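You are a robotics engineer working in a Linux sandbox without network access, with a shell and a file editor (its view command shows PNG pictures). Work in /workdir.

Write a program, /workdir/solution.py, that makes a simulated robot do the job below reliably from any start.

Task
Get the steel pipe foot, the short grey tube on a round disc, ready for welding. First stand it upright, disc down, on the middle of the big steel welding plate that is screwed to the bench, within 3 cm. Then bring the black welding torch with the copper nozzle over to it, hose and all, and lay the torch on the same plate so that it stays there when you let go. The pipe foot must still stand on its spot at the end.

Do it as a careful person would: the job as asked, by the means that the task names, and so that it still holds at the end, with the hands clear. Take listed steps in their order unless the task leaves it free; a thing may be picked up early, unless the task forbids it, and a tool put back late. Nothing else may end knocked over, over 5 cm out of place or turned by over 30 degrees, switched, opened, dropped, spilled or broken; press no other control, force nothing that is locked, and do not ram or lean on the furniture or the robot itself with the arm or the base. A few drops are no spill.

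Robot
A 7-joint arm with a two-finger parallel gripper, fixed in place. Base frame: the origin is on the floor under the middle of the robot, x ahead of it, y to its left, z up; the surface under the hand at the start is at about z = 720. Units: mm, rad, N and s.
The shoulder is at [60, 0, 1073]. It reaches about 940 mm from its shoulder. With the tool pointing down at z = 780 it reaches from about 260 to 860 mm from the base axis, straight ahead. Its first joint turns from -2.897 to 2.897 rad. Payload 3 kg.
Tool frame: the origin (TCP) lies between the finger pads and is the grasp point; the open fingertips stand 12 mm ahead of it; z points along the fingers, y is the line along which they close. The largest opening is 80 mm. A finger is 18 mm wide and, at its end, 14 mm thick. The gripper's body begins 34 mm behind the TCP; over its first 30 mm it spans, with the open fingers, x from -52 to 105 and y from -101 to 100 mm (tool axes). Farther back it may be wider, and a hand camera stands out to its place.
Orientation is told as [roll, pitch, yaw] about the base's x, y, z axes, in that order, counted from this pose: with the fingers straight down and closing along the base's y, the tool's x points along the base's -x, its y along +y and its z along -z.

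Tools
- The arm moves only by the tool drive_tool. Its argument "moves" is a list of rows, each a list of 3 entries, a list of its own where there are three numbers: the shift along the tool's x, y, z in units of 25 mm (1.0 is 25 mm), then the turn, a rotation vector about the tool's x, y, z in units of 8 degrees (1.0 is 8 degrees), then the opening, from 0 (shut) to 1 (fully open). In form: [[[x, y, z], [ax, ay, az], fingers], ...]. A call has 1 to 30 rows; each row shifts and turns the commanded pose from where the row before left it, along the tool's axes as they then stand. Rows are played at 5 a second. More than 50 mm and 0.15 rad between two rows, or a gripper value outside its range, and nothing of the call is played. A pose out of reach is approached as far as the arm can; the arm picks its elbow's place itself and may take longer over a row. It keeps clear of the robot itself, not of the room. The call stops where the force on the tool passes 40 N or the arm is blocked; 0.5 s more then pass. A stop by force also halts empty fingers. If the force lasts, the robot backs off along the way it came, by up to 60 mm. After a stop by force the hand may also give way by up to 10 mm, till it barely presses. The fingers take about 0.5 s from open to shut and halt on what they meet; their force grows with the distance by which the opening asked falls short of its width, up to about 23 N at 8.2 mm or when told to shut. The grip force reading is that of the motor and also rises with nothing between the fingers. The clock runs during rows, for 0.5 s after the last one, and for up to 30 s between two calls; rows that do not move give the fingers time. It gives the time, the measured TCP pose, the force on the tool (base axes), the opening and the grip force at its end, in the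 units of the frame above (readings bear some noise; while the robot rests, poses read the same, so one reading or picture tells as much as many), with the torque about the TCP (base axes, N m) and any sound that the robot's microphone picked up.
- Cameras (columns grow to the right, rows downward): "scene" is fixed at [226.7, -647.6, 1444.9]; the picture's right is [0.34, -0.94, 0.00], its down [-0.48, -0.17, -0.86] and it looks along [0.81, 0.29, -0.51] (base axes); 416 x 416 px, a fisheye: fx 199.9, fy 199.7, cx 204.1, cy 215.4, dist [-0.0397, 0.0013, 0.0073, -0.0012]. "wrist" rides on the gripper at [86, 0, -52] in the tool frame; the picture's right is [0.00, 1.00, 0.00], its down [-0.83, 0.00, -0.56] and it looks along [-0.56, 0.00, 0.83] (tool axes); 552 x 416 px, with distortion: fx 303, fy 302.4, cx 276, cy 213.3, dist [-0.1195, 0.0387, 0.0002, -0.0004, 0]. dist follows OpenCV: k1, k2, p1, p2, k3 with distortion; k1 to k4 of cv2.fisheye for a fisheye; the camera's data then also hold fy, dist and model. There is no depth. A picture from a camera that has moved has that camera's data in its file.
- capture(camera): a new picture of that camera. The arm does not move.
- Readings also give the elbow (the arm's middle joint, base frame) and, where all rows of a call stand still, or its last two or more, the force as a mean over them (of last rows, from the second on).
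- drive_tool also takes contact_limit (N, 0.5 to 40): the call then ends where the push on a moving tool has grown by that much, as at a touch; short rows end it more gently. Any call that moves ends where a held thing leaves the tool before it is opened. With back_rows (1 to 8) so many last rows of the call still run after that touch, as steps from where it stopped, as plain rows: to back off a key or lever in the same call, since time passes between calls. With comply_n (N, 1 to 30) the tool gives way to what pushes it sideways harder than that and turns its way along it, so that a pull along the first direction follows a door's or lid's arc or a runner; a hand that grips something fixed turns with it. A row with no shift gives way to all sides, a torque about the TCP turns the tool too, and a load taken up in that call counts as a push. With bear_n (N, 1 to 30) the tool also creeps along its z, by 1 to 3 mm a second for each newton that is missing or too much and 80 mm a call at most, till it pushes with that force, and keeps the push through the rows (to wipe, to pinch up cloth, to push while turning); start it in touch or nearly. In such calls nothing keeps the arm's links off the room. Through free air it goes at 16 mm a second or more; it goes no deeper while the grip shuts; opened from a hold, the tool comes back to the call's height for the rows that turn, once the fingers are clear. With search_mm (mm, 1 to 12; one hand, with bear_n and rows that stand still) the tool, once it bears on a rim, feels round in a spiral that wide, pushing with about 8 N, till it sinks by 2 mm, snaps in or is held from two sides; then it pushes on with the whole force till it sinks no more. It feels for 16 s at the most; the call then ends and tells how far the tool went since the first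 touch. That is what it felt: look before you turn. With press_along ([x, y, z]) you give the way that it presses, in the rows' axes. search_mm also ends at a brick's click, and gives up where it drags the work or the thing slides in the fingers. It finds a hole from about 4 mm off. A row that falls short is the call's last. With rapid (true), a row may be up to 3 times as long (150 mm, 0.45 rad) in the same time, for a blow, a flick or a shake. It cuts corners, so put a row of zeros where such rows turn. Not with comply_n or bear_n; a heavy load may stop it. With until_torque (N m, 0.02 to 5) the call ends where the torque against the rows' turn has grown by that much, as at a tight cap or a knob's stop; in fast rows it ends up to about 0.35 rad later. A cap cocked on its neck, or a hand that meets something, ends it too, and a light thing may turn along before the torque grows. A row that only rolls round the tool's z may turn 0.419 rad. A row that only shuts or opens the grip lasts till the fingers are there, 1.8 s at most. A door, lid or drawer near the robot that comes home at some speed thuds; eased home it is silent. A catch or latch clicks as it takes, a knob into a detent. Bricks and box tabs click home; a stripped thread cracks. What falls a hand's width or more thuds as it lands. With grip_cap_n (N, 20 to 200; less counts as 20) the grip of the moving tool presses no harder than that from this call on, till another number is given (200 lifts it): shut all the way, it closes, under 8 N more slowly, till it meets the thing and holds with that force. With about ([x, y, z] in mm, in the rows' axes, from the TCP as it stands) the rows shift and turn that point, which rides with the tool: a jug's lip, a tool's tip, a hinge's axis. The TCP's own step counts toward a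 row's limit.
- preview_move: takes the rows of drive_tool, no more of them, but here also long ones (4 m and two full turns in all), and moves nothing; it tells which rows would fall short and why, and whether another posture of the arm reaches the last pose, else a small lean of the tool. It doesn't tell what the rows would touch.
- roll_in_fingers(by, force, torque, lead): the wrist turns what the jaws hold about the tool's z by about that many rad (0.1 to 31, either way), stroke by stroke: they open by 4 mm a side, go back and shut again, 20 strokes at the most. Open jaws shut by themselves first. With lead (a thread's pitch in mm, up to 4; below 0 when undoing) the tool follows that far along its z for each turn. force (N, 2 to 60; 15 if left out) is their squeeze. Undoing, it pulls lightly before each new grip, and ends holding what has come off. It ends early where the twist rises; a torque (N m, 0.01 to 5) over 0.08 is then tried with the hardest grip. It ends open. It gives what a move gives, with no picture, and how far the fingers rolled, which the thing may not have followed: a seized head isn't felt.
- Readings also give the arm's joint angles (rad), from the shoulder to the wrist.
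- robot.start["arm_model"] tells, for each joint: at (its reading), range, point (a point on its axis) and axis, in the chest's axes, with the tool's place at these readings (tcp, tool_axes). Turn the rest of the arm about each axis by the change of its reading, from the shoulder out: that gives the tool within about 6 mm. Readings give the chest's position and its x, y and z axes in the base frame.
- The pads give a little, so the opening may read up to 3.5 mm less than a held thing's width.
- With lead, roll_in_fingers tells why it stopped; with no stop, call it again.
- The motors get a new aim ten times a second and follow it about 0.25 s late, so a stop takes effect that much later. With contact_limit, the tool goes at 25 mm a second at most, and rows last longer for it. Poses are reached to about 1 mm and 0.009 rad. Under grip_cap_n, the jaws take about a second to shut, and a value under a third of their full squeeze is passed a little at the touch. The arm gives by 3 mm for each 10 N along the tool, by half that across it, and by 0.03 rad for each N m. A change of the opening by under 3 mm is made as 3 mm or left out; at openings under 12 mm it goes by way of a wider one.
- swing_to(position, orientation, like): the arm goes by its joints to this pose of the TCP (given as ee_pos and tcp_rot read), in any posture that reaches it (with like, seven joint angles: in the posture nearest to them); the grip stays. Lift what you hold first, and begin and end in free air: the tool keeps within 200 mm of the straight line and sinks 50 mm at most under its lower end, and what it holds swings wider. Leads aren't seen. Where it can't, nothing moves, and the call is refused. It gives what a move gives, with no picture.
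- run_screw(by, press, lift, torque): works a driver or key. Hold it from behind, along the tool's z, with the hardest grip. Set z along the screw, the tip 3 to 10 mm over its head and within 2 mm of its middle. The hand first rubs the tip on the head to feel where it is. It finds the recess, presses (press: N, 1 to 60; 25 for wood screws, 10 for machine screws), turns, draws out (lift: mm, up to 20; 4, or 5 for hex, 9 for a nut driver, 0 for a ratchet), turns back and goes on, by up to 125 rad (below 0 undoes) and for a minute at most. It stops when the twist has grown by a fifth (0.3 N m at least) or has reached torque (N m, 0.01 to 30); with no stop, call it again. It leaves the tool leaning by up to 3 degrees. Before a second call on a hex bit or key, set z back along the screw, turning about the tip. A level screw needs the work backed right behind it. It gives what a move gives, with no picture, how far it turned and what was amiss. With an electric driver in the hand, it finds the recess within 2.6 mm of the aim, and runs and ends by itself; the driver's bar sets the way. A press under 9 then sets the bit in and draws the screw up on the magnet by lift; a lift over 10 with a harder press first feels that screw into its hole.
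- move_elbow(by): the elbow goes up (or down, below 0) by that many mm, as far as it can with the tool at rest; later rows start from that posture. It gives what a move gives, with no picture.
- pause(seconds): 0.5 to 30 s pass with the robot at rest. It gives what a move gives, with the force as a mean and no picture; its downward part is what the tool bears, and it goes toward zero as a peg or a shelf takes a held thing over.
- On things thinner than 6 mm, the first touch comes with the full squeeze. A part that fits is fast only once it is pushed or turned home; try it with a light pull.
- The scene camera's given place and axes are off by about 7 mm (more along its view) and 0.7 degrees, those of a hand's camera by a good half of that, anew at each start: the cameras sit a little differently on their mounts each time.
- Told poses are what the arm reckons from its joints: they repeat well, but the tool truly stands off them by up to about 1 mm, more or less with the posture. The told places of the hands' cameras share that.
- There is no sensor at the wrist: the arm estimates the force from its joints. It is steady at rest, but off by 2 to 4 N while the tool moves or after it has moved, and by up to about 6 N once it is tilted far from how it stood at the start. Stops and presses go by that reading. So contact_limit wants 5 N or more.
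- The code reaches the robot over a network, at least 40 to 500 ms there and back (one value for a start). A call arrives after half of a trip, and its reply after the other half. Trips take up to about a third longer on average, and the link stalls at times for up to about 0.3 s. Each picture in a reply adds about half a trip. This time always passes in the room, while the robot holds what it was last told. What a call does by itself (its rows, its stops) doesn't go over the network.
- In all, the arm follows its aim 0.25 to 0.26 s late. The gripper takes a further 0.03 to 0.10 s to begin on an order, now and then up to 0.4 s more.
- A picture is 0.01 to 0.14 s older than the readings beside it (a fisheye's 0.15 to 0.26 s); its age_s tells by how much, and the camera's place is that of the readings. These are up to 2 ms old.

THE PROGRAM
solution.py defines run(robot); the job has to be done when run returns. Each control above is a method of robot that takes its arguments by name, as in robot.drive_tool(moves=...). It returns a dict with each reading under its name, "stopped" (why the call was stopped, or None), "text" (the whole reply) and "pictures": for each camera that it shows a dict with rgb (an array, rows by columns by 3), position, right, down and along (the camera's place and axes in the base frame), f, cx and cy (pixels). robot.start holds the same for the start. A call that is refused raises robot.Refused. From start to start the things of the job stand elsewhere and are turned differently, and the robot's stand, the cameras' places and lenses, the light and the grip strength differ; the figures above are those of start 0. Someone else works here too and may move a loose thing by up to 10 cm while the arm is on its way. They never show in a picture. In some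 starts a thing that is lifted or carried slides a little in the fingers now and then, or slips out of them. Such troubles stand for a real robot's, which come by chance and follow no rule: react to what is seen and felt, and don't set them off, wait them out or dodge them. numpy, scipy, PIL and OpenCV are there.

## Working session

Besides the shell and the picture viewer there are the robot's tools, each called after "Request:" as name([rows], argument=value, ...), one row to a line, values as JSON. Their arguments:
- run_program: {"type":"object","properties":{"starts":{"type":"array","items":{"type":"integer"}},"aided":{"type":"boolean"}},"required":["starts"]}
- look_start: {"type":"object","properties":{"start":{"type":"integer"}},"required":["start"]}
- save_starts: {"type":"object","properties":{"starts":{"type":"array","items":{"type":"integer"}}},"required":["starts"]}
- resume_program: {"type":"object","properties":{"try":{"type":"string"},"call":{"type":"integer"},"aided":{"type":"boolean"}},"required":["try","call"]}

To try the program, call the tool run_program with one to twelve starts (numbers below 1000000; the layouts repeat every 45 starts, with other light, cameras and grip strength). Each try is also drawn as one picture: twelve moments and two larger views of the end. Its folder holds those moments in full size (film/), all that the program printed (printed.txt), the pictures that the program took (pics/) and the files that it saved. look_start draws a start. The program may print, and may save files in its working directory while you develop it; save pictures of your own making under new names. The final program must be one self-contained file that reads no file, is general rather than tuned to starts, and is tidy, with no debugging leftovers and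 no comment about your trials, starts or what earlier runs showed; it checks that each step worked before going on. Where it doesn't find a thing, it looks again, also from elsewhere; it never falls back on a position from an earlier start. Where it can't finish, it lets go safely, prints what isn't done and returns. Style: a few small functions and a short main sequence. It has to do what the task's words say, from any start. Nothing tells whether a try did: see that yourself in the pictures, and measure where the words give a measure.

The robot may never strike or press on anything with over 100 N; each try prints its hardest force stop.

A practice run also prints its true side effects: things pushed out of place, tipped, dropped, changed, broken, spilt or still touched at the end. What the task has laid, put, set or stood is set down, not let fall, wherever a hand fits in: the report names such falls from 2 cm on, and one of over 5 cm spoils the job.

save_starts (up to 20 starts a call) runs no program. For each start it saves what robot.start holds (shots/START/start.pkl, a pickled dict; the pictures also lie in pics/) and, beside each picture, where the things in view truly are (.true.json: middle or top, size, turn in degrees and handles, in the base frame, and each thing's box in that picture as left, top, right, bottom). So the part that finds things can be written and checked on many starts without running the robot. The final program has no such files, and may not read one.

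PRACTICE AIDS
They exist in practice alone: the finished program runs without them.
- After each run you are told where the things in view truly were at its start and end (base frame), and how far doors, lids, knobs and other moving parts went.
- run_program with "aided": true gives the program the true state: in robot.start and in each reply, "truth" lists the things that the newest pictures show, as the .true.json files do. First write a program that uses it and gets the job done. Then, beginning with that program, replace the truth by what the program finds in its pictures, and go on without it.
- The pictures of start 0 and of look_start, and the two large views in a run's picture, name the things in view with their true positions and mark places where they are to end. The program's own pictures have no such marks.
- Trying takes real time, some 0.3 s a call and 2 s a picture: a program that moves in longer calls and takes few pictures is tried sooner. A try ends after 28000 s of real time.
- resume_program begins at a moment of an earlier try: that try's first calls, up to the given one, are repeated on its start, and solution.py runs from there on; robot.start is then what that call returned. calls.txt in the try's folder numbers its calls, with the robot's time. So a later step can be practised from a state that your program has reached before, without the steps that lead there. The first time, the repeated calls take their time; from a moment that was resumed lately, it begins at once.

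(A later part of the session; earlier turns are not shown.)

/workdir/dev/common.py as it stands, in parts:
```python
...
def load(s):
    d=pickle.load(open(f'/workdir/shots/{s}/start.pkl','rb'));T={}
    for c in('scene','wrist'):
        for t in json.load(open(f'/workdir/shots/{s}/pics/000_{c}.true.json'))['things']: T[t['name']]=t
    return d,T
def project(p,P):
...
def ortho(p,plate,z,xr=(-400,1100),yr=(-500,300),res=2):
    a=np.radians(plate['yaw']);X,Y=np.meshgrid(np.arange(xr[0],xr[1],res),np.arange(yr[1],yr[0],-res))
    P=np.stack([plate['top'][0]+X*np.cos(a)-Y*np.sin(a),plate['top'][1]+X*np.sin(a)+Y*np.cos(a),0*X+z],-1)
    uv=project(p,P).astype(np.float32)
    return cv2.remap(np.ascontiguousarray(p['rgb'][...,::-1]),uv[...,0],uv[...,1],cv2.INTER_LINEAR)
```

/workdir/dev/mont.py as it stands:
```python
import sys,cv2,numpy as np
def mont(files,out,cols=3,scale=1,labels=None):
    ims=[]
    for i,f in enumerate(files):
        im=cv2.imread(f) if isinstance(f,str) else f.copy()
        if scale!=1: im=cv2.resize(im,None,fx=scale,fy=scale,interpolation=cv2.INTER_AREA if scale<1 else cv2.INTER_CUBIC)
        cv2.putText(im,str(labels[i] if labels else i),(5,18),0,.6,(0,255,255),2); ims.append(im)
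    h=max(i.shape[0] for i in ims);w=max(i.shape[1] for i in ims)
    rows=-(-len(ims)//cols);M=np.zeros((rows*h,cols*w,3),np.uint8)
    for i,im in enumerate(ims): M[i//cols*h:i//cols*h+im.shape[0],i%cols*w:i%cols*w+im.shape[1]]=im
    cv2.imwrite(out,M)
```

View /workdir/dev/t.png

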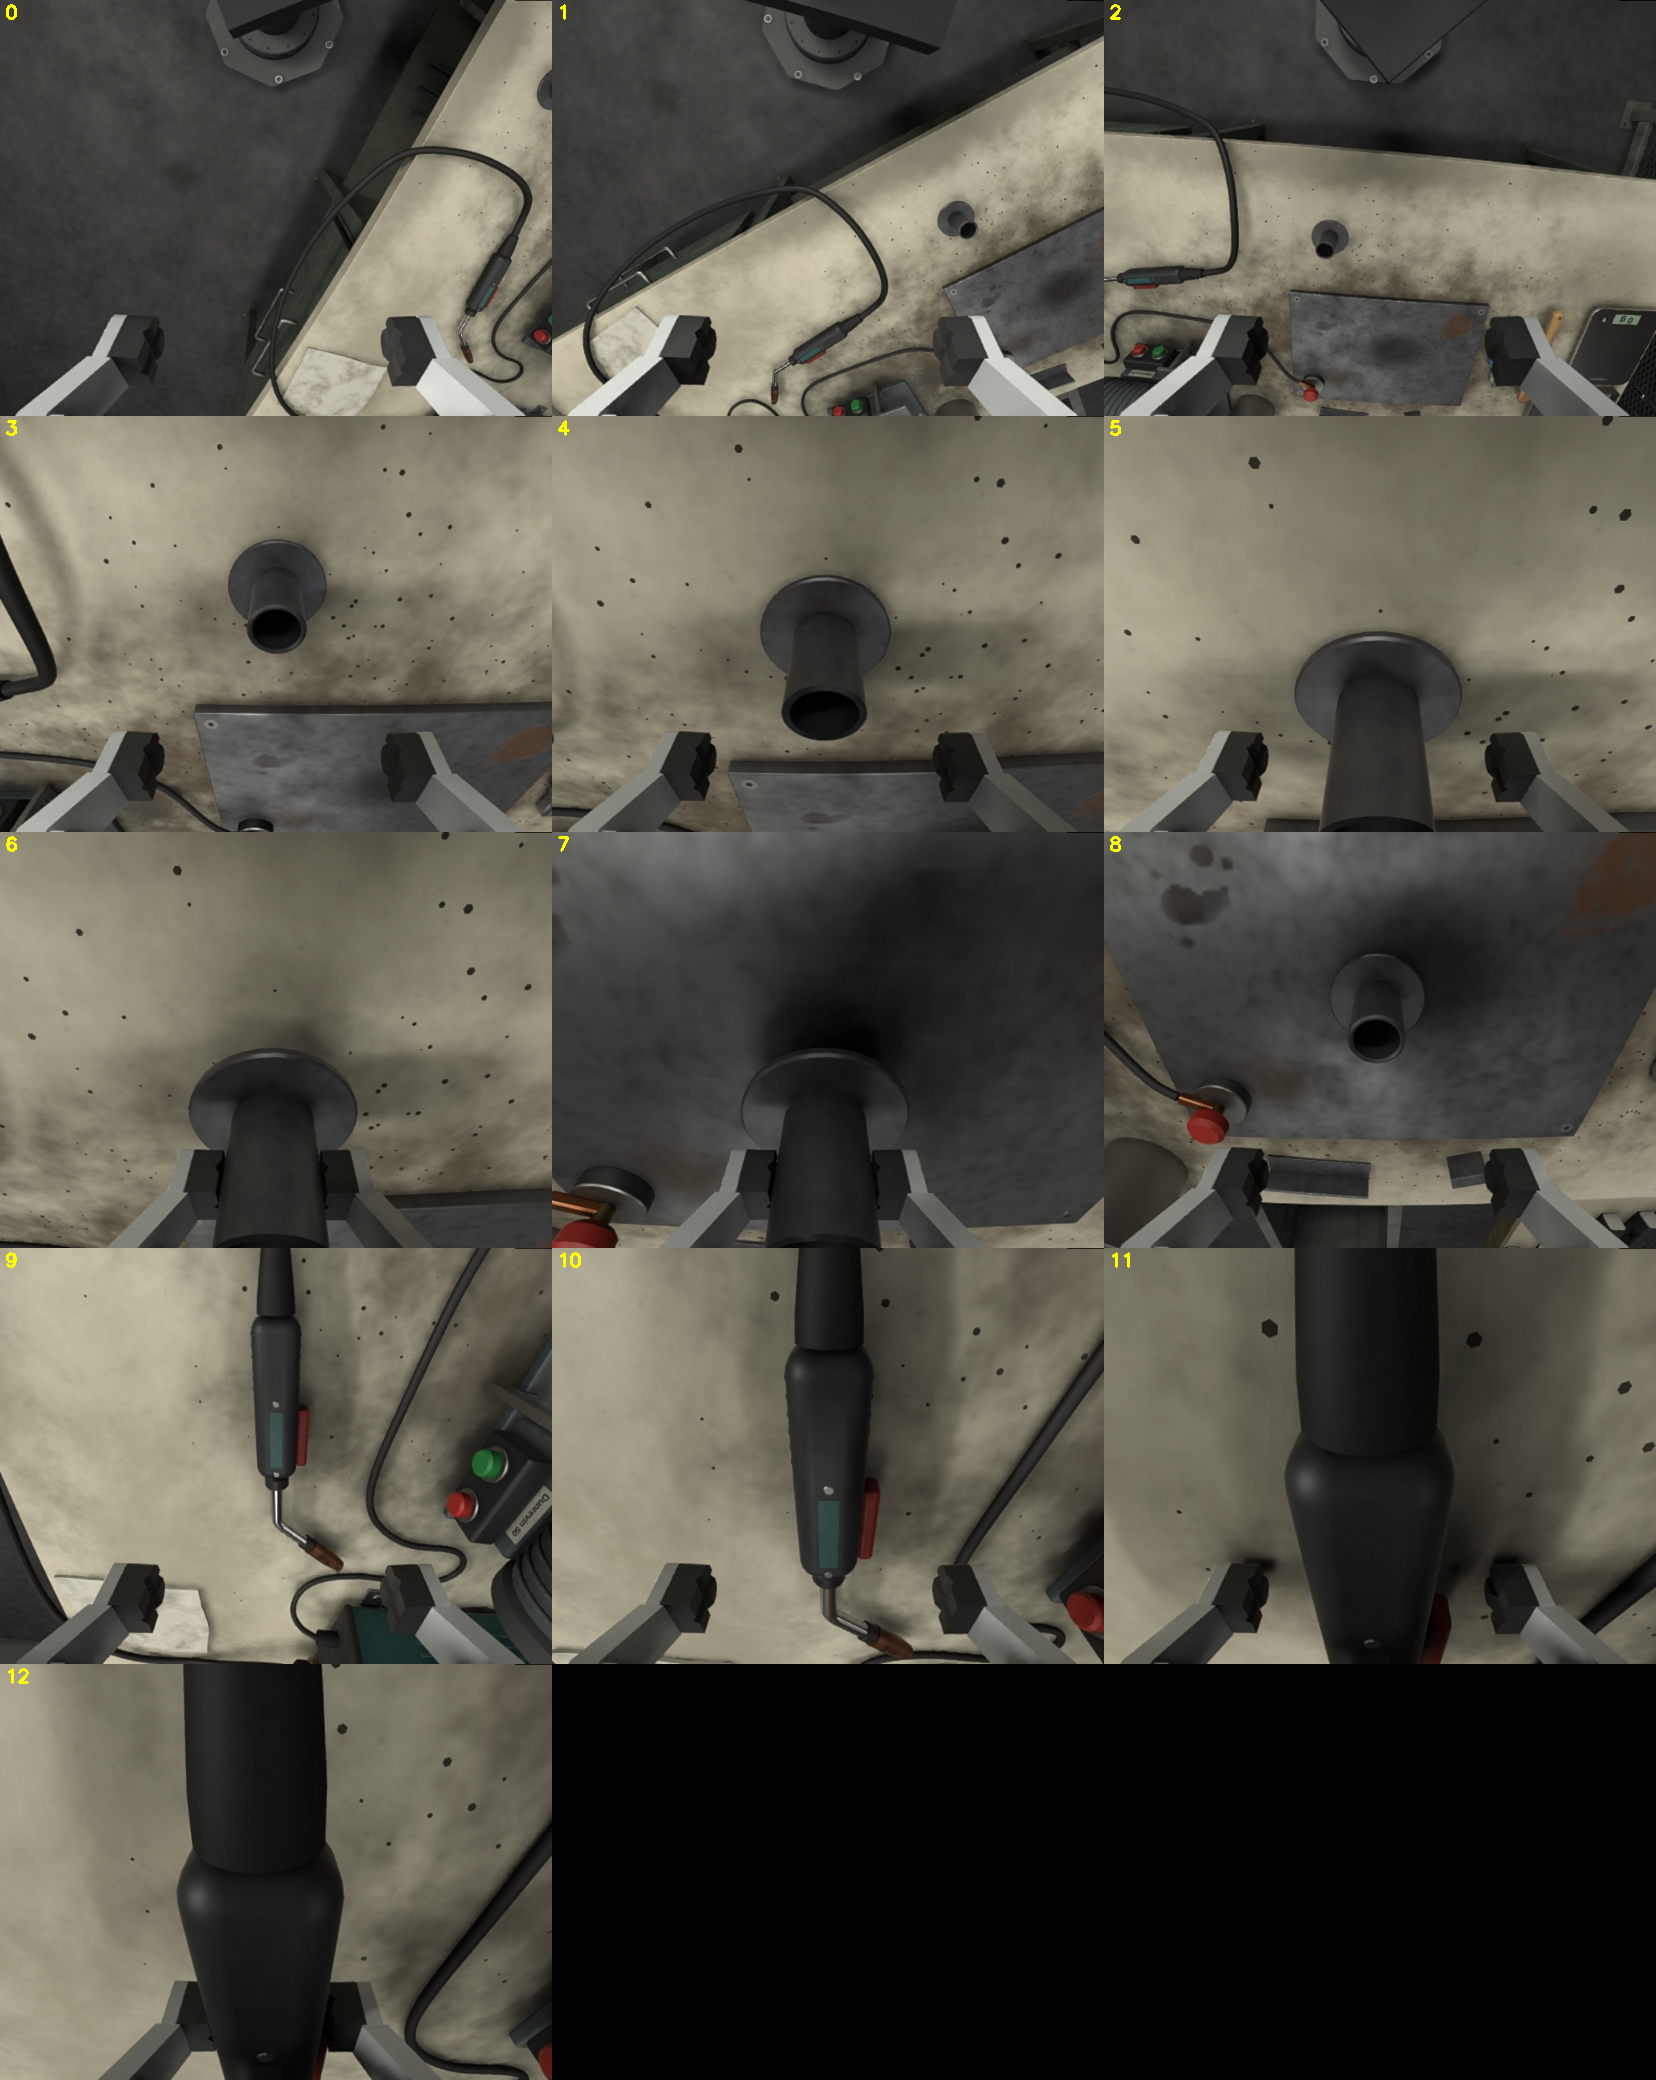

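View /workdir/runs/005_start0/film.png

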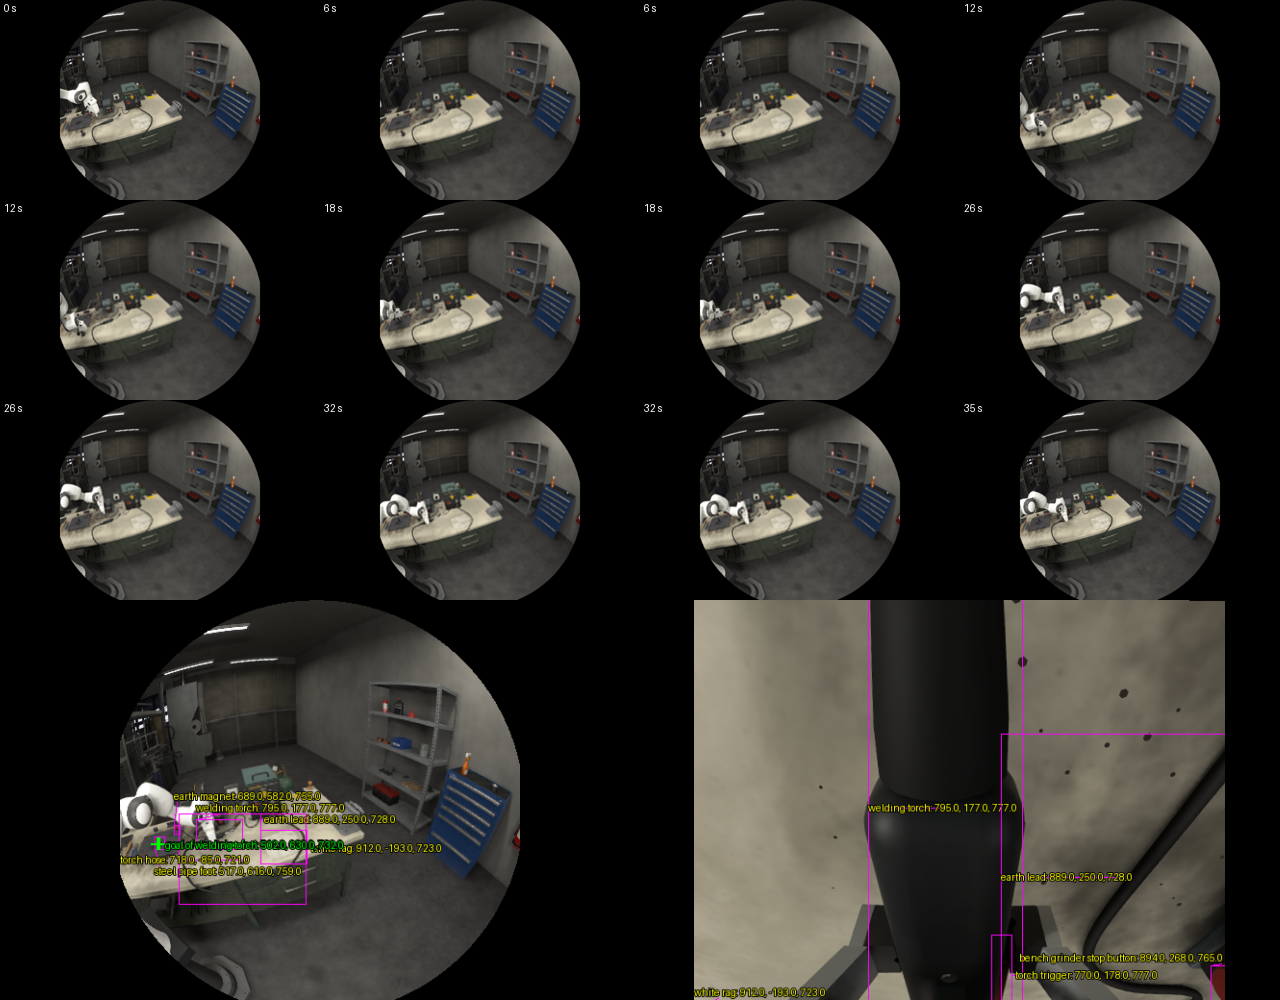

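```bash
cd /workdir/dev; cat >> common.py <<'E'
def pic(path):
    p=json.load(open(path.replace('.png','.json')));p['rgb']=cv2.imread(path)[...,::-1].copy()
    for k in('position','right','down','along','dist'):p[k]=np.array(p[k])
    return p
E
python3 -c "
from common import *
ims=[]
for n in ('025','028'):
    p=pic(f'../runs/005_start0/pics/{n}_wrist.png')
    im=ortho(p,{'top':[739,183],'yaw':-35},735,(-140,260),(-50,110),.3)
    for x in range(-140,260,20): cv2.line(im,(int((x+140)/.3),0),(int((x+140)/.3),700),(0,200,0),1);cv2.putText(im,str(x),(int((x+140)/.3),12),0,.45,(0,0,255))
    for y in range(-40,110,20): cv2.line(im,(0,int((110-y)/.3)),(2000,int((110-y)/.3)),(0,200,0),1);cv2.putText(im,str(y),(0,int((110-y)/.3)),0,.45,(0,0,255))
    ims.append(im)
mont(ims,'t.png',1)
ims=[];S=[3,9,10,17,21,27,28,29,34,38,42,8]
for s in S:
    d,T=load(s);p=d['pictures']['scene'];u=project(p,np.array([T['welding torch']['centre']])+[0,0,60])[0].astype(int)
    im=np.pad(p['rgb'][...,::-1],((100,100),(100,100),(0,0)))[u[1]+20:u[1]+180,u[0]+10:u[0]+190]
    ims.append(cv2.resize(np.clip(im*1.4,0,255).astype(np.uint8),None,fx=2.3,fy=2.3,interpolation=cv2.INTER_CUBIC))
mont(ims,'t2.png',4,1,S)
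"
```

```text
Traceback (most recent call last):
  File "<string>", line 15, in <module>
    ims.append(cv2.resize(np.clip(im*1.4,0,255).astype(np.uint8),None,fx=2.3,fy=2.3,interpolation=cv2.INTER_CUBIC))
               ~~~~~~~~~~^^^^^^^^^^^^^^^^^^^^^^^^^^^^^^^^^^^^^^^^^^^^^^^^^^^^^^^^^^^^^^^^^^^^^^^^^^^^^^^^^^^^^^^^^
cv2.error: OpenCV(4.12.0) /io/opencv/modules/imgproc/src/resize.cpp:4208: error: (-215:Assertion failed) !ssize.empty() in function 'resize'
```

View /workdir/dev/t.png

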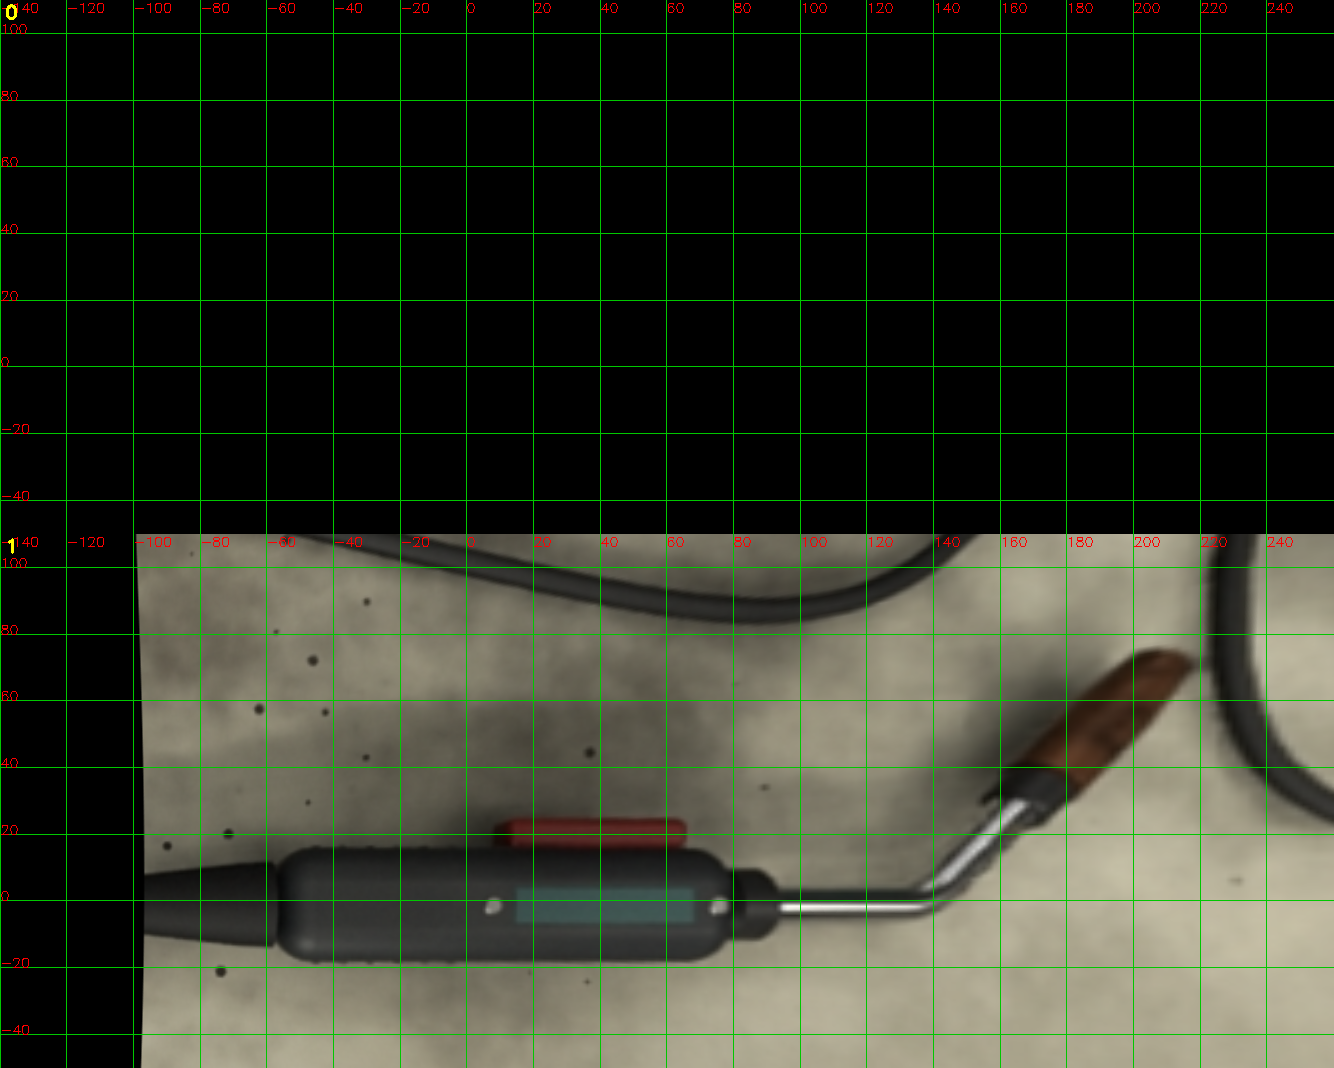

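View /workdir/dev/t2.png

```text
The path /workdir/dev/t2.png does not exist. Please provide a valid path.
```

```bash
cd /workdir/dev; python3 -c "
from common import *
ims=[];S=[3,9,10,17,21,27,28,29,34,38,42,8]
for s in S:
    d,T=load(s);p=d['pictures']['scene'];u=project(p,np.array([T['welding torch']['centre']])+[0,0,60])[0].astype(int)
    u=np.clip(u,60,356)
    im=np.pad(p['rgb'][...,::-1],((100,100),(100,100),(0,0)))[u[1]+20:u[1]+180,u[0]+10:u[0]+190]
    ims.append(cv2.resize(np.clip(im*1.4,0,255).astype(np.uint8),None,fx=2.3,fy=2.3,interpolation=cv2.INTER_CUBIC))
mont(ims,'t2.png',4,1,S)
"
```

```text
(no output)
```

View /workdir/dev/t2.png

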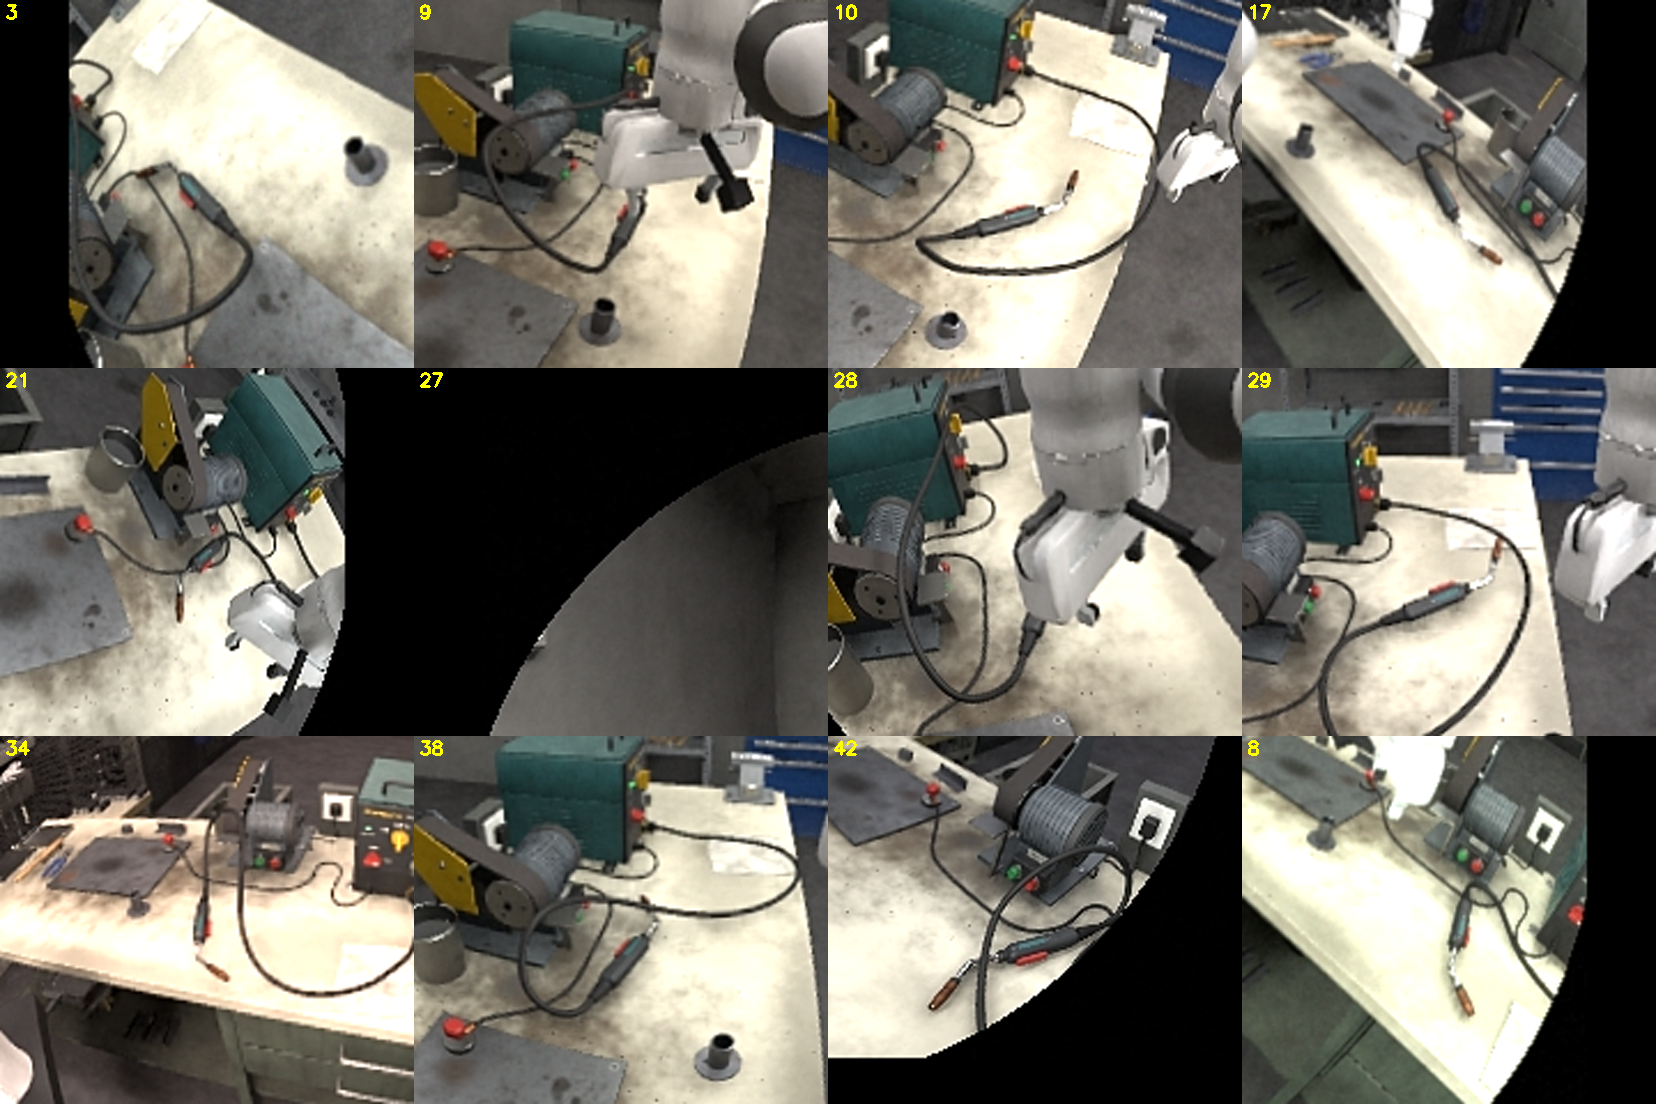

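```bash
cd /workdir; cat > dev/spy.py <<'E'
"""Development-only wrapper: logs every call and truth into the run folder."""
import json, os, numpy as np, pickle
class Spy:
    def __init__(s, robot):
        s._r=robot; s.start=robot.start; s.Refused=robot.Refused; s.T={}; s.n=0; s.log=open('log.txt','w'); s.tag=''; s.k=0
        s.shots=[]; s._note('start',{},robot.start)
    def say(s,*a): print(*a,file=s.log,flush=True)
    def _note(s,name,kw,r):
        for t in r.get('truth') or []: s.T[t['name']]=t
        for c,p in (r.get('pictures') or {}).items():
            s.shots.append(dict(tag=s.tag,cam=c,truth=dict(s.T),seen=[t['name'] for t in r.get('truth') or []],meta={k:v for k,v in p.items() if k!='rgb'},last=getattr(s,'last',None)))
            pickle.dump(s.shots,open('shots.pkl','wb'))
        if 'ee_pos' in r:
            s.last={k:r.get(k) for k in('ee_pos','tcp_rot','finger_gap')}
            t=s.T.get('welding torch',{});f=s.T.get('steel pipe foot',{})
            s.say(f"{r['clock']:.0f}s",s.tag,name,np.round(r['ee_pos']).astype(int).tolist(),np.round(np.degrees(r['tcp_rot'])).astype(int).tolist(),'F',r['ft_force'],'M',r['torque'],'g',r['finger_gap'],'q7',r['joint angles'][6],(r['stopped'] or '')[:70],r.get('heard',''),
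                  *(['| T',np.round(t['handles'][0]).astype(int).tolist(),t['yaw'],t['tilt'],'F',np.round(f.get('centre',0)).astype(int).tolist(),f.get('tilt')] if t else []))
    def __getattr__(s,name):
        f=getattr(s._r,name)
        def g(**kw):
            r=f(**kw); s._note(name,kw,r); return r
        return g
E
cat > solution.py <<'E'
import numpy as np, os, sys, json
sys.path.insert(0,'/workdir/dev')
from spy import Spy
from scipy.spatial.transform import Rotation as Rot
R0=np.diag([-1.,1,-1]); rad=np.radians
def pose(r): return np.array(r['ee_pos'],float), Rot.from_euler('xyz',r['tcp_rot']).as_matrix()@R0
def down(yaw,pitch=0,roll=0): return Rot.from_euler('xyz',[roll,pitch,yaw]).as_matrix()@R0
def unit(a): return np.array([np.cos(a),np.sin(a),0.])
def wrap(a,mid=0): return (a-mid+np.pi)%(2*np.pi)-np.pi+mid
def az(p): return np.arctan2(p[1],p[0]-60)
class Arm:
    def __init__(s,robot): s.robot=robot; s.r=robot.start; s.g=1.
    def path(s,way,step=40,turn=.13,**kw):
        p,R=pose(s.r); rows=[]
        for p1,R1 in way:
            w=Rot.from_matrix(R.T@R1).as_rotvec(); d=np.array(p1)-p
            n=int(max(1,np.ceil(np.linalg.norm(d)/step),np.ceil(np.linalg.norm(w)/turn)))
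            for i in range(n):
                Ri=R@Rot.from_rotvec(w*i/n).as_matrix()
                rows.append([(Ri.T@d/n/25).tolist(),(w/n/rad(8)).tolist(),s.g])
            p,R=np.array(p1,float),R1
        for i in range(0,len(rows),30):
            s.r=s.robot.drive_tool(moves=rows[i:i+30],**kw)
            if s.r['stopped']: break
        return s.r
    def go(s,p,R=None,g=None,**kw):
        if g is not None: s.g=g
        p0,Ra=pose(s.r); R=Ra if R is None else R
        y0=wrap(s.r['tcp_rot'][2],az(p0)+.785); y1=wrap(Rot.from_matrix(R@R0).as_euler('xyz')[2],az(p)+.785)
        way=[(p,R)]
        if abs(y1-y0)>2.5: way.insert(0,((p0+p)/2,down((y0+y1)/2)))
        return s.path(way,**kw)
    def look(s,T,dist,tilt,yaw=None,tag=''):
        T=np.array(T,float); yaw=az(T) if yaw is None else yaw
        R=down(yaw,rad(34-8)-tilt); c=T-dist*(np.sin(tilt)*unit(yaw)-[0,0,np.cos(tilt)])
        s.go(c-R@[86,0,-52],R); return s.shot(tag)
    def shot(s,tag,cam='wrist'):
        s.robot.tag=tag; return s.robot.capture(camera=cam)
def run(robot):
    robot=Spy(robot); a=Arm(robot); T=robot.T
    start=int(os.getcwd().split('start')[-1]); cfg=json.load(open('/workdir/dev/cfg.json')); cfg={**cfg['all'],**cfg.get(str(start%45),{}),**cfg.get(str(start),{})}
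    p,_=pose(a.r); a.go([p[0],p[1],1120])
    for z in (0,45): a.look(60*unit(0)+640*unit(rad(z))+[0,0,720],600,rad(25),tag='survey')
    P=T['welding plate'];b=rad(P['yaw']);ex,ey=unit(b),unit(b+np.pi/2);O=np.array(P['top'])+20*ex
    W=lambda x,y,z=732:O+x*ex+y*ey+[0,0,z-732]
    a.look(O,430,rad(20),tag='plate')
    f=np.array(T['steel pipe foot']['centre']);z=az(f)
    a.go([f[0],f[1],1000],down(z));a.go([f[0],f[1],860],down(z));a.shot('foot')
    f=np.array(T['steel pipe foot']['centre'])
    a.go([f[0],f[1],810]);a.go([f[0],f[1],757],down(z),step=15);a.go([f[0],f[1],757],down(z),g=0)
    a.go([f[0],f[1],790]);a.go([O[0],O[1],790],down(az(O)),step=25)
    a.go([O[0],O[1],760],step=5,contact_limit=6);a.go(a.r['ee_pos'],g=1)
    a.go([O[0],O[1],880]);a.shot('footset');a.go([O[0],O[1],1100])
    a.look(W(450,-200,720),560,rad(20),tag='torchfar')
    a.shot('scene','scene')
    h=np.array(T['welding torch']['handles'][0]);ty=rad(T['welding torch']['yaw'])
    t=wrap(ty-b,rad(cfg.get('mid',0))); tf=rad(-5)
    flip=cfg.get('flip',t>rad(20)); off=b+(0 if flip else np.pi)
    G=h+27*unit(ty); G[2]=h[2]+1
    a.go([G[0],G[1],1100],down(off+t));a.shot('torchhigh')
    a.go([G[0],G[1],900],down(off+t),step=25);a.shot('torchnear');a.shot('scene','scene')
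    h=np.array(T['welding torch']['handles'][0]);ty=rad(T['welding torch']['yaw']);t=wrap(ty-b,t);G=h+27*unit(ty); G[2]=h[2]+1
    a.go([G[0],G[1],800],down(off+t),step=20,g=.85);a.shot('torchlow')
    a.go(G,down(off+t),step=10,contact_limit=15);a.shot('scene','scene');a.go(a.r['ee_pos'],g=0)
    zc=cfg.get('zc',775)
    a.go([G[0],G[1],zc],down(off+t),step=10);a.shot('held');a.shot('scene','scene')
    S=W(*cfg.get('S',(330,-260)),zc)
    a.go(S,down(off+t),step=20);a.shot('scene','scene')
    n=int(np.ceil(abs(tf-t)/rad(60)))
    for k in range(1,n+1):
        a.path([(S,down(off+t+(tf-t)*k/n))],turn=.08);a.shot('scene','scene')
    E=O+137*unit(b+tf)-62*unit(b+tf+np.pi/2); E[2]=zc
    a.path([(E-50*ey,down(off+tf)),(E,down(off+tf))],step=20);a.shot('scene','scene')
    a.go([E[0],E[1],746],down(off+tf),step=5,contact_limit=12);a.shot('down')
    a.go(a.r['ee_pos'],g=.8);a.go([E[0],E[1],900],step=20);a.shot('laid')
    a.look(O,430,rad(20),tag='end');a.shot('scene','scene')
E
echo '{"all":{},"3":{"mid":90},"9":{"mid":90}}' > dev/cfg.json
cat > dev/view.py <<'E'
import sys,glob,pickle
from common import *
def rundir(s,back=1): return sorted(glob.glob(f'/workdir/runs/*_start{s}'),key=lambda d:int(os.path.basename(d).split('_')[0]))[-back]
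def shots(d):
    S=pickle.load(open(d+'/shots.pkl','rb'));F=sorted(glob.glob(d+'/pics/*.png'),key=lambda f:(int(os.path.basename(f).split('_')[0]),f))
    out=[]
    for cam in('scene','wrist'):
        for s,f in zip([s for s in S if s['cam']==cam],[f for f in F if cam in os.path.basename(f)]): s['file']=f
    return [s for s in S if 'file' in s]
def scenes(d,size=270):
    S=shots(d);P=[s['truth']['welding plate'] for s in S if 'welding plate' in s['truth']][0];a=np.radians(P['yaw']);ims=[]
    pts=np.array([[P['top'][0]+x*np.cos(a)-y*np.sin(a),P['top'][1]+x*np.sin(a)+y*np.cos(a),z] for x in(-150,400,1050) for y in(-480,60) for z in(700,950)])
    for s in S[2:]:
        if s['cam']!='scene': continue
        p=pic(s['file']);u=project(p,pts);u=np.clip(u[u[:,0]>-90],0,415);lo,hi=u.min(0),u.max(0);c=(lo+hi)/2;h=max(hi-lo)/2
        M=np.array([[size/2/h,0,size/2-c[0]*size/2/h],[0,size/2/h,size/2-c[1]*size/2/h]])
        ims.append(cv2.warpAffine(np.clip(p['rgb'][...,::-1]*1.3,0,255).astype(np.uint8),M,(size,size),flags=cv2.INTER_CUBIC))
    return ims
if __name__=='__main__':
    mode=sys.argv[1];ims=[];L=[]
    if mode=='s':
        for s in sys.argv[2:]:
            I=scenes(rundir(s),330);I=I[:10]+[I[0]*0]*(-len(I[:10])%5);ims+=I;L+=[f'{s}.{i}' for i in range(len(I))]
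        mont(ims,'/workdir/dev/t.png',5,1,L)
    else:
        tags=mode.split(',')
        for s in sys.argv[2:]:
            for x in shots(rundir(s)):
                if x['tag'] in tags: ims.append(x['file']);L.append(f"{s} {x['tag']}")
        mont(ims,'/workdir/dev/t.png',4,.7,L)
E
```

```text
(no output)
```

Request:
run_program(starts=[9,10,38,36], aided=true)

```text
start 9: the program crashed; ended at 0 s after 0 calls; force stops 0; side effects: none; picture: runs/006_start9/film.png
truly, at the start (base frame, mm): steel pipe foot middle [464.0, 402.0, 747.0], turned -134.0 degrees; welding plate top [467.0, 665.0, 732.0], turned -45.0 degrees; welding torch middle [732.0, 242.0, 735.0], turned 136.0 degrees; torch trigger middle [712.0, 250.0, 735.0], slid to -0.0 (shut 0.0, open 5.0); earth magnet middle [654.0, 617.0, 755.0], turned -70.0 degrees; drive wheel middle [824.0, 449.0, 850.0], turned to 0.0 degrees (shut 0.0, open 360.0)
truly, at the end (base frame, mm): steel pipe foot middle [464.0, 402.0, 747.0], turned -134.0 degrees; welding plate top [467.0, 665.0, 732.0], turned -45.0 degrees; welding torch middle [732.0, 242.0, 735.0], turned 136.0 degrees; torch trigger middle [712.0, 250.0, 735.0], slid to -0.0 (shut 0.0, open 5.0); earth magnet middle [654.0, 617.0, 755.0], turned -70.0 degrees; drive wheel middle [824.0, 449.0, 850.0], turned to 0.0 degrees (shut 0.0, open 360.0)
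truly, parts that move: torch trigger slides from 0 (shut) to 5 (open) mm: -0 at the start, -0 to -0 on the way, -0 at the end; drive wheel turns from 0 (shut) to 360 (open) degrees: 0 at the start, 0 to 0 on the way, 0 at the end
Traceback (most recent call last):
  File "solution.py", line 40, in run
    robot=Spy(robot); a=Arm(robot); T=robot.T
  File "/workdir/dev/spy.py", line 6, in __init__
    s.shots=[]; s._note('start',{},robot.start)
                ~~~~~~~^^^^^^^^^^^^^^^^^^^^^^^^
  File "/workdir/dev/spy.py", line 12, in _note
    pickle.dump(s.shots,open('shots.pkl','wb'))
    ~~~~~~~~~~~^^^^^^^^^^^^^^^^^^^^^^^^^^^^^^^^
AttributeError: Can't get local object 'Spy.__getattr__.<locals>.g'

start 10: the program crashed; ended at 0 s after 0 calls; force stops 0; side effects: none; picture: runs/006_start10/film.png
truly, at the start (base frame, mm): steel pipe foot middle [499.0, 356.0, 747.0], turned 125.0 degrees; welding plate top [502.0, 629.0, 732.0], turned -45.0 degrees; welding torch middle [724.0, 140.0, 735.0], turned 93.0 degrees; torch hose middle [728.0, -3.0, 753.0]; torch trigger middle [714.0, 160.0, 735.0], slid to -0.0 (shut 0.0, open 5.0)
truly, at the end (base frame, mm): steel pipe foot middle [499.0, 356.0, 747.0], turned 125.0 degrees; welding plate top [502.0, 629.0, 732.0], turned -45.0 degrees; welding torch middle [724.0, 140.0, 735.0], turned 93.0 degrees; torch hose middle [728.0, -3.0, 753.0]; torch trigger middle [714.0, 160.0, 735.0], slid to -0.0 (shut 0.0, open 5.0)
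truly, parts that move: torch trigger slides from 0 (shut) to 5 (open) mm: -0 at the start, -0 to -0 on the way, -0 at the end
Traceback (most recent call last):
  File "solution.py", line 40, in run
    robot=Spy(robot); a=Arm(robot); T=robot.T
  File "/workdir/dev/spy.py", line 6, in __init__
    s.shots=[]; s._note('start',{},robot.start)
                ~~~~~~~^^^^^^^^^^^^^^^^^^^^^^^^
  File "/workdir/dev/spy.py", line 12, in _note
    pickle.dump(s.shots,open('shots.pkl','wb'))
    ~~~~~~~~~~~^^^^^^^^^^^^^^^^^^^^^^^^^^^^^^^^
AttributeError: Can't get local object 'Spy.__getattr__.<locals>.g'

start 38: the program crashed; ended at 0 s after 0 calls; force stops 0; side effects: none; picture: runs/006_start38/film.png
truly, at the start (base frame, mm): steel pipe foot middle [482.0, 347.0, 747.0], turned -36.0 degrees; welding plate top [502.0, 700.0, 732.0], turned -45.0 degrees; welding torch middle [786.0, 317.0, 734.0], turned 119.0 degrees
truly, at the end (base frame, mm): steel pipe foot middle [482.0, 347.0, 747.0], turned -36.0 degrees; welding plate top [502.0, 700.0, 732.0], turned -45.0 degrees; welding torch middle [786.0, 317.0, 734.0], turned 119.0 degrees
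Traceback (most recent call last):
  File "solution.py", line 40, in run
    robot=Spy(robot); a=Arm(robot); T=robot.T
  File "/workdir/dev/spy.py", line 6, in __init__
    s.shots=[]; s._note('start',{},robot.start)
                ~~~~~~~^^^^^^^^^^^^^^^^^^^^^^^^
  File "/workdir/dev/spy.py", line 12, in _note
    pickle.dump(s.shots,open('shots.pkl','wb'))
    ~~~~~~~~~~~^^^^^^^^^^^^^^^^^^^^^^^^^^^^^^^^
AttributeError: Can't get local object 'Spy.__getattr__.<locals>.g'

start 36: the program crashed; ended at 0 s after 0 calls; force stops 0; side effects: none; picture: runs/006_start36/film.png
truly, at the start (base frame, mm): steel pipe foot middle [280.0, 364.0, 747.0], turned 171.0 degrees; welding plate top [502.0, 630.0, 732.0], turned -45.0 degrees; welding torch middle [648.0, 293.0, 735.0], turned 145.0 degrees
truly, at the end (base frame, mm): steel pipe foot middle [280.0, 364.0, 747.0], turned 171.0 degrees; welding plate top [502.0, 630.0, 732.0], turned -45.0 degrees; welding torch middle [648.0, 293.0, 735.0], turned 145.0 degrees
Traceback (most recent call last):
  File "solution.py", line 40, in run
    robot=Spy(robot); a=Arm(robot); T=robot.T
  File "/workdir/dev/spy.py", line 6, in __init__
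    s.shots=[]; s._note('start',{},robot.start)
                ~~~~~~~^^^^^^^^^^^^^^^^^^^^^^^^
  File "/workdir/dev/spy.py", line 12, in _note
    pickle.dump(s.shots,open('shots.pkl','wb'))
    ~~~~~~~~~~~^^^^^^^^^^^^^^^^^^^^^^^^^^^^^^^^
AttributeError: Can't get local object 'Spy.__getattr__.<locals>.g'
```

```bash
cd /workdir; sed -i "s/s.shots=\[\]; s._note/s.shots=[]; s.last=None; s._note/" dev/spy.py; rm -rf runs/006*
```

```text
(no output)
```

Request:
run_program(starts=[9,10,38], aided=true)

```text
start 9: the program ran to its end; ended at 82 s after 56 calls; force stops 0; side effects: torch was dropped, not set down; welding torch was let fall 25 cm into its place; picture: runs/007_start9/film.png
truly, at the start (base frame, mm): steel pipe foot middle [464.0, 402.0, 747.0], turned -134.0 degrees; welding plate top [467.0, 665.0, 732.0], turned -45.0 degrees; welding torch middle [732.0, 242.0, 735.0], turned 136.0 degrees; torch trigger middle [712.0, 250.0, 735.0], slid to -0.0 (shut 0.0, open 5.0); earth magnet middle [654.0, 617.0, 755.0], turned -70.0 degrees; drive wheel middle [824.0, 449.0, 850.0], turned to 0.0 degrees (shut 0.0, open 360.0)
truly, at the end (base frame, mm): steel pipe foot middle [482.0, 651.0, 759.0], turned -122.0 degrees; welding plate top [467.0, 665.0, 732.0], turned -45.0 degrees; welding torch middle [419.0, 495.0, 742.0], turned 32.0 degrees; torch trigger middle [432.0, 513.0, 745.0], slid to -0.0 (shut 0.0, open 5.0); earth magnet middle [651.0, 620.0, 755.0], turned -70.0 degrees; pliers middle [300.0, 834.0, 728.0], turned 50.0 degrees
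truly, parts that move: torch trigger slides from 0 (shut) to 5 (open) mm: -0 at the start, -0 to 2.3 on the way, -0 at the end; drive wheel turns from 0 (shut) to 360 (open) degrees: 0 at the start, 0 to 0 on the way, 0 at the end; bench grinder start button slides from 0 (shut) to 5 (open) mm: -0 at the start, -0 to -0 on the way, -0 at the end; bench grinder stop button slides from 0 (shut) to 5 (open) mm: -0 at the start, -0 to -0 on the way, -0 at the end

start 10: the program ran to its end; ended at 75 s after 54 calls; force stops 0; side effects: torch was dropped, not set down; welding torch was let fall 4 cm into its place; picture: runs/007_start10/film.png
truly, at the start (base frame, mm): steel pipe foot middle [499.0, 356.0, 747.0], turned 125.0 degrees; welding plate top [502.0, 629.0, 732.0], turned -45.0 degrees; welding torch middle [724.0, 140.0, 735.0], turned 93.0 degrees; torch hose middle [728.0, -3.0, 753.0]; torch trigger middle [714.0, 160.0, 735.0], slid to -0.0 (shut 0.0, open 5.0)
truly, at the end (base frame, mm): steel pipe foot middle [517.0, 616.0, 759.0], turned 140.0 degrees; welding plate top [502.0, 629.0, 732.0], turned -45.0 degrees; welding torch middle [681.0, 291.0, 743.0], turned 71.0 degrees; earth magnet middle [689.0, 581.0, 755.0], turned -70.0 degrees; pliers middle [335.0, 798.0, 728.0], turned 50.0 degrees
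truly, parts that move: torch trigger slides from 0 (shut) to 5 (open) mm: -0 at the start, -0 to -0 on the way, -0 at the end; drive wheel turns from 0 (shut) to 360 (open) degrees: 0 at the start, 0 to 0 on the way, 0 at the end; bench grinder start button slides from 0 (shut) to 5 (open) mm: -0 at the start, -0 to -0 on the way, -0 at the end; bench grinder stop button slides from 0 (shut) to 5 (open) mm: -0 at the start, -0 to -0 on the way, -0 at the end

start 38: the program ran to its end; ended at 93 s after 54 calls; force stops 1, the hardest at 40 N; side effects: none; picture: runs/007_start38/film.png
truly, at the start (base frame, mm): steel pipe foot middle [482.0, 347.0, 747.0], turned -36.0 degrees; welding plate top [502.0, 700.0, 732.0], turned -45.0 degrees; welding torch middle [786.0, 317.0, 734.0], turned 119.0 degrees
truly, at the end (base frame, mm): steel pipe foot middle [503.0, 602.0, 759.0], turned -25.0 degrees; welding plate top [502.0, 700.0, 732.0], turned -45.0 degrees; welding torch middle [789.0, 319.0, 734.0], turned 120.0 degrees; earth magnet middle [689.0, 654.0, 755.0], turned -68.0 degrees; pliers middle [335.0, 869.0, 728.0], turned 50.0 degrees; steel lug middle [594.0, 905.0, 735.0], turned -30.0 degrees
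truly, parts that move: drive wheel turns from 0 (shut) to 360 (open) degrees: 0 at the start, 0 to 0 on the way, 0 at the end; bench grinder start button slides from 0 (shut) to 5 (open) mm: -0 at the start, -0 to -0 on the way, -0 at the end; torch trigger slides from 0 (shut) to 5 (open) mm: -0 at the start, -0 to -0 on the way, -0 at the end; bench grinder stop button slides from 0 (shut) to 5 (open) mm: -0 at the start, -0 to -0 on the way, -0 at the end
```

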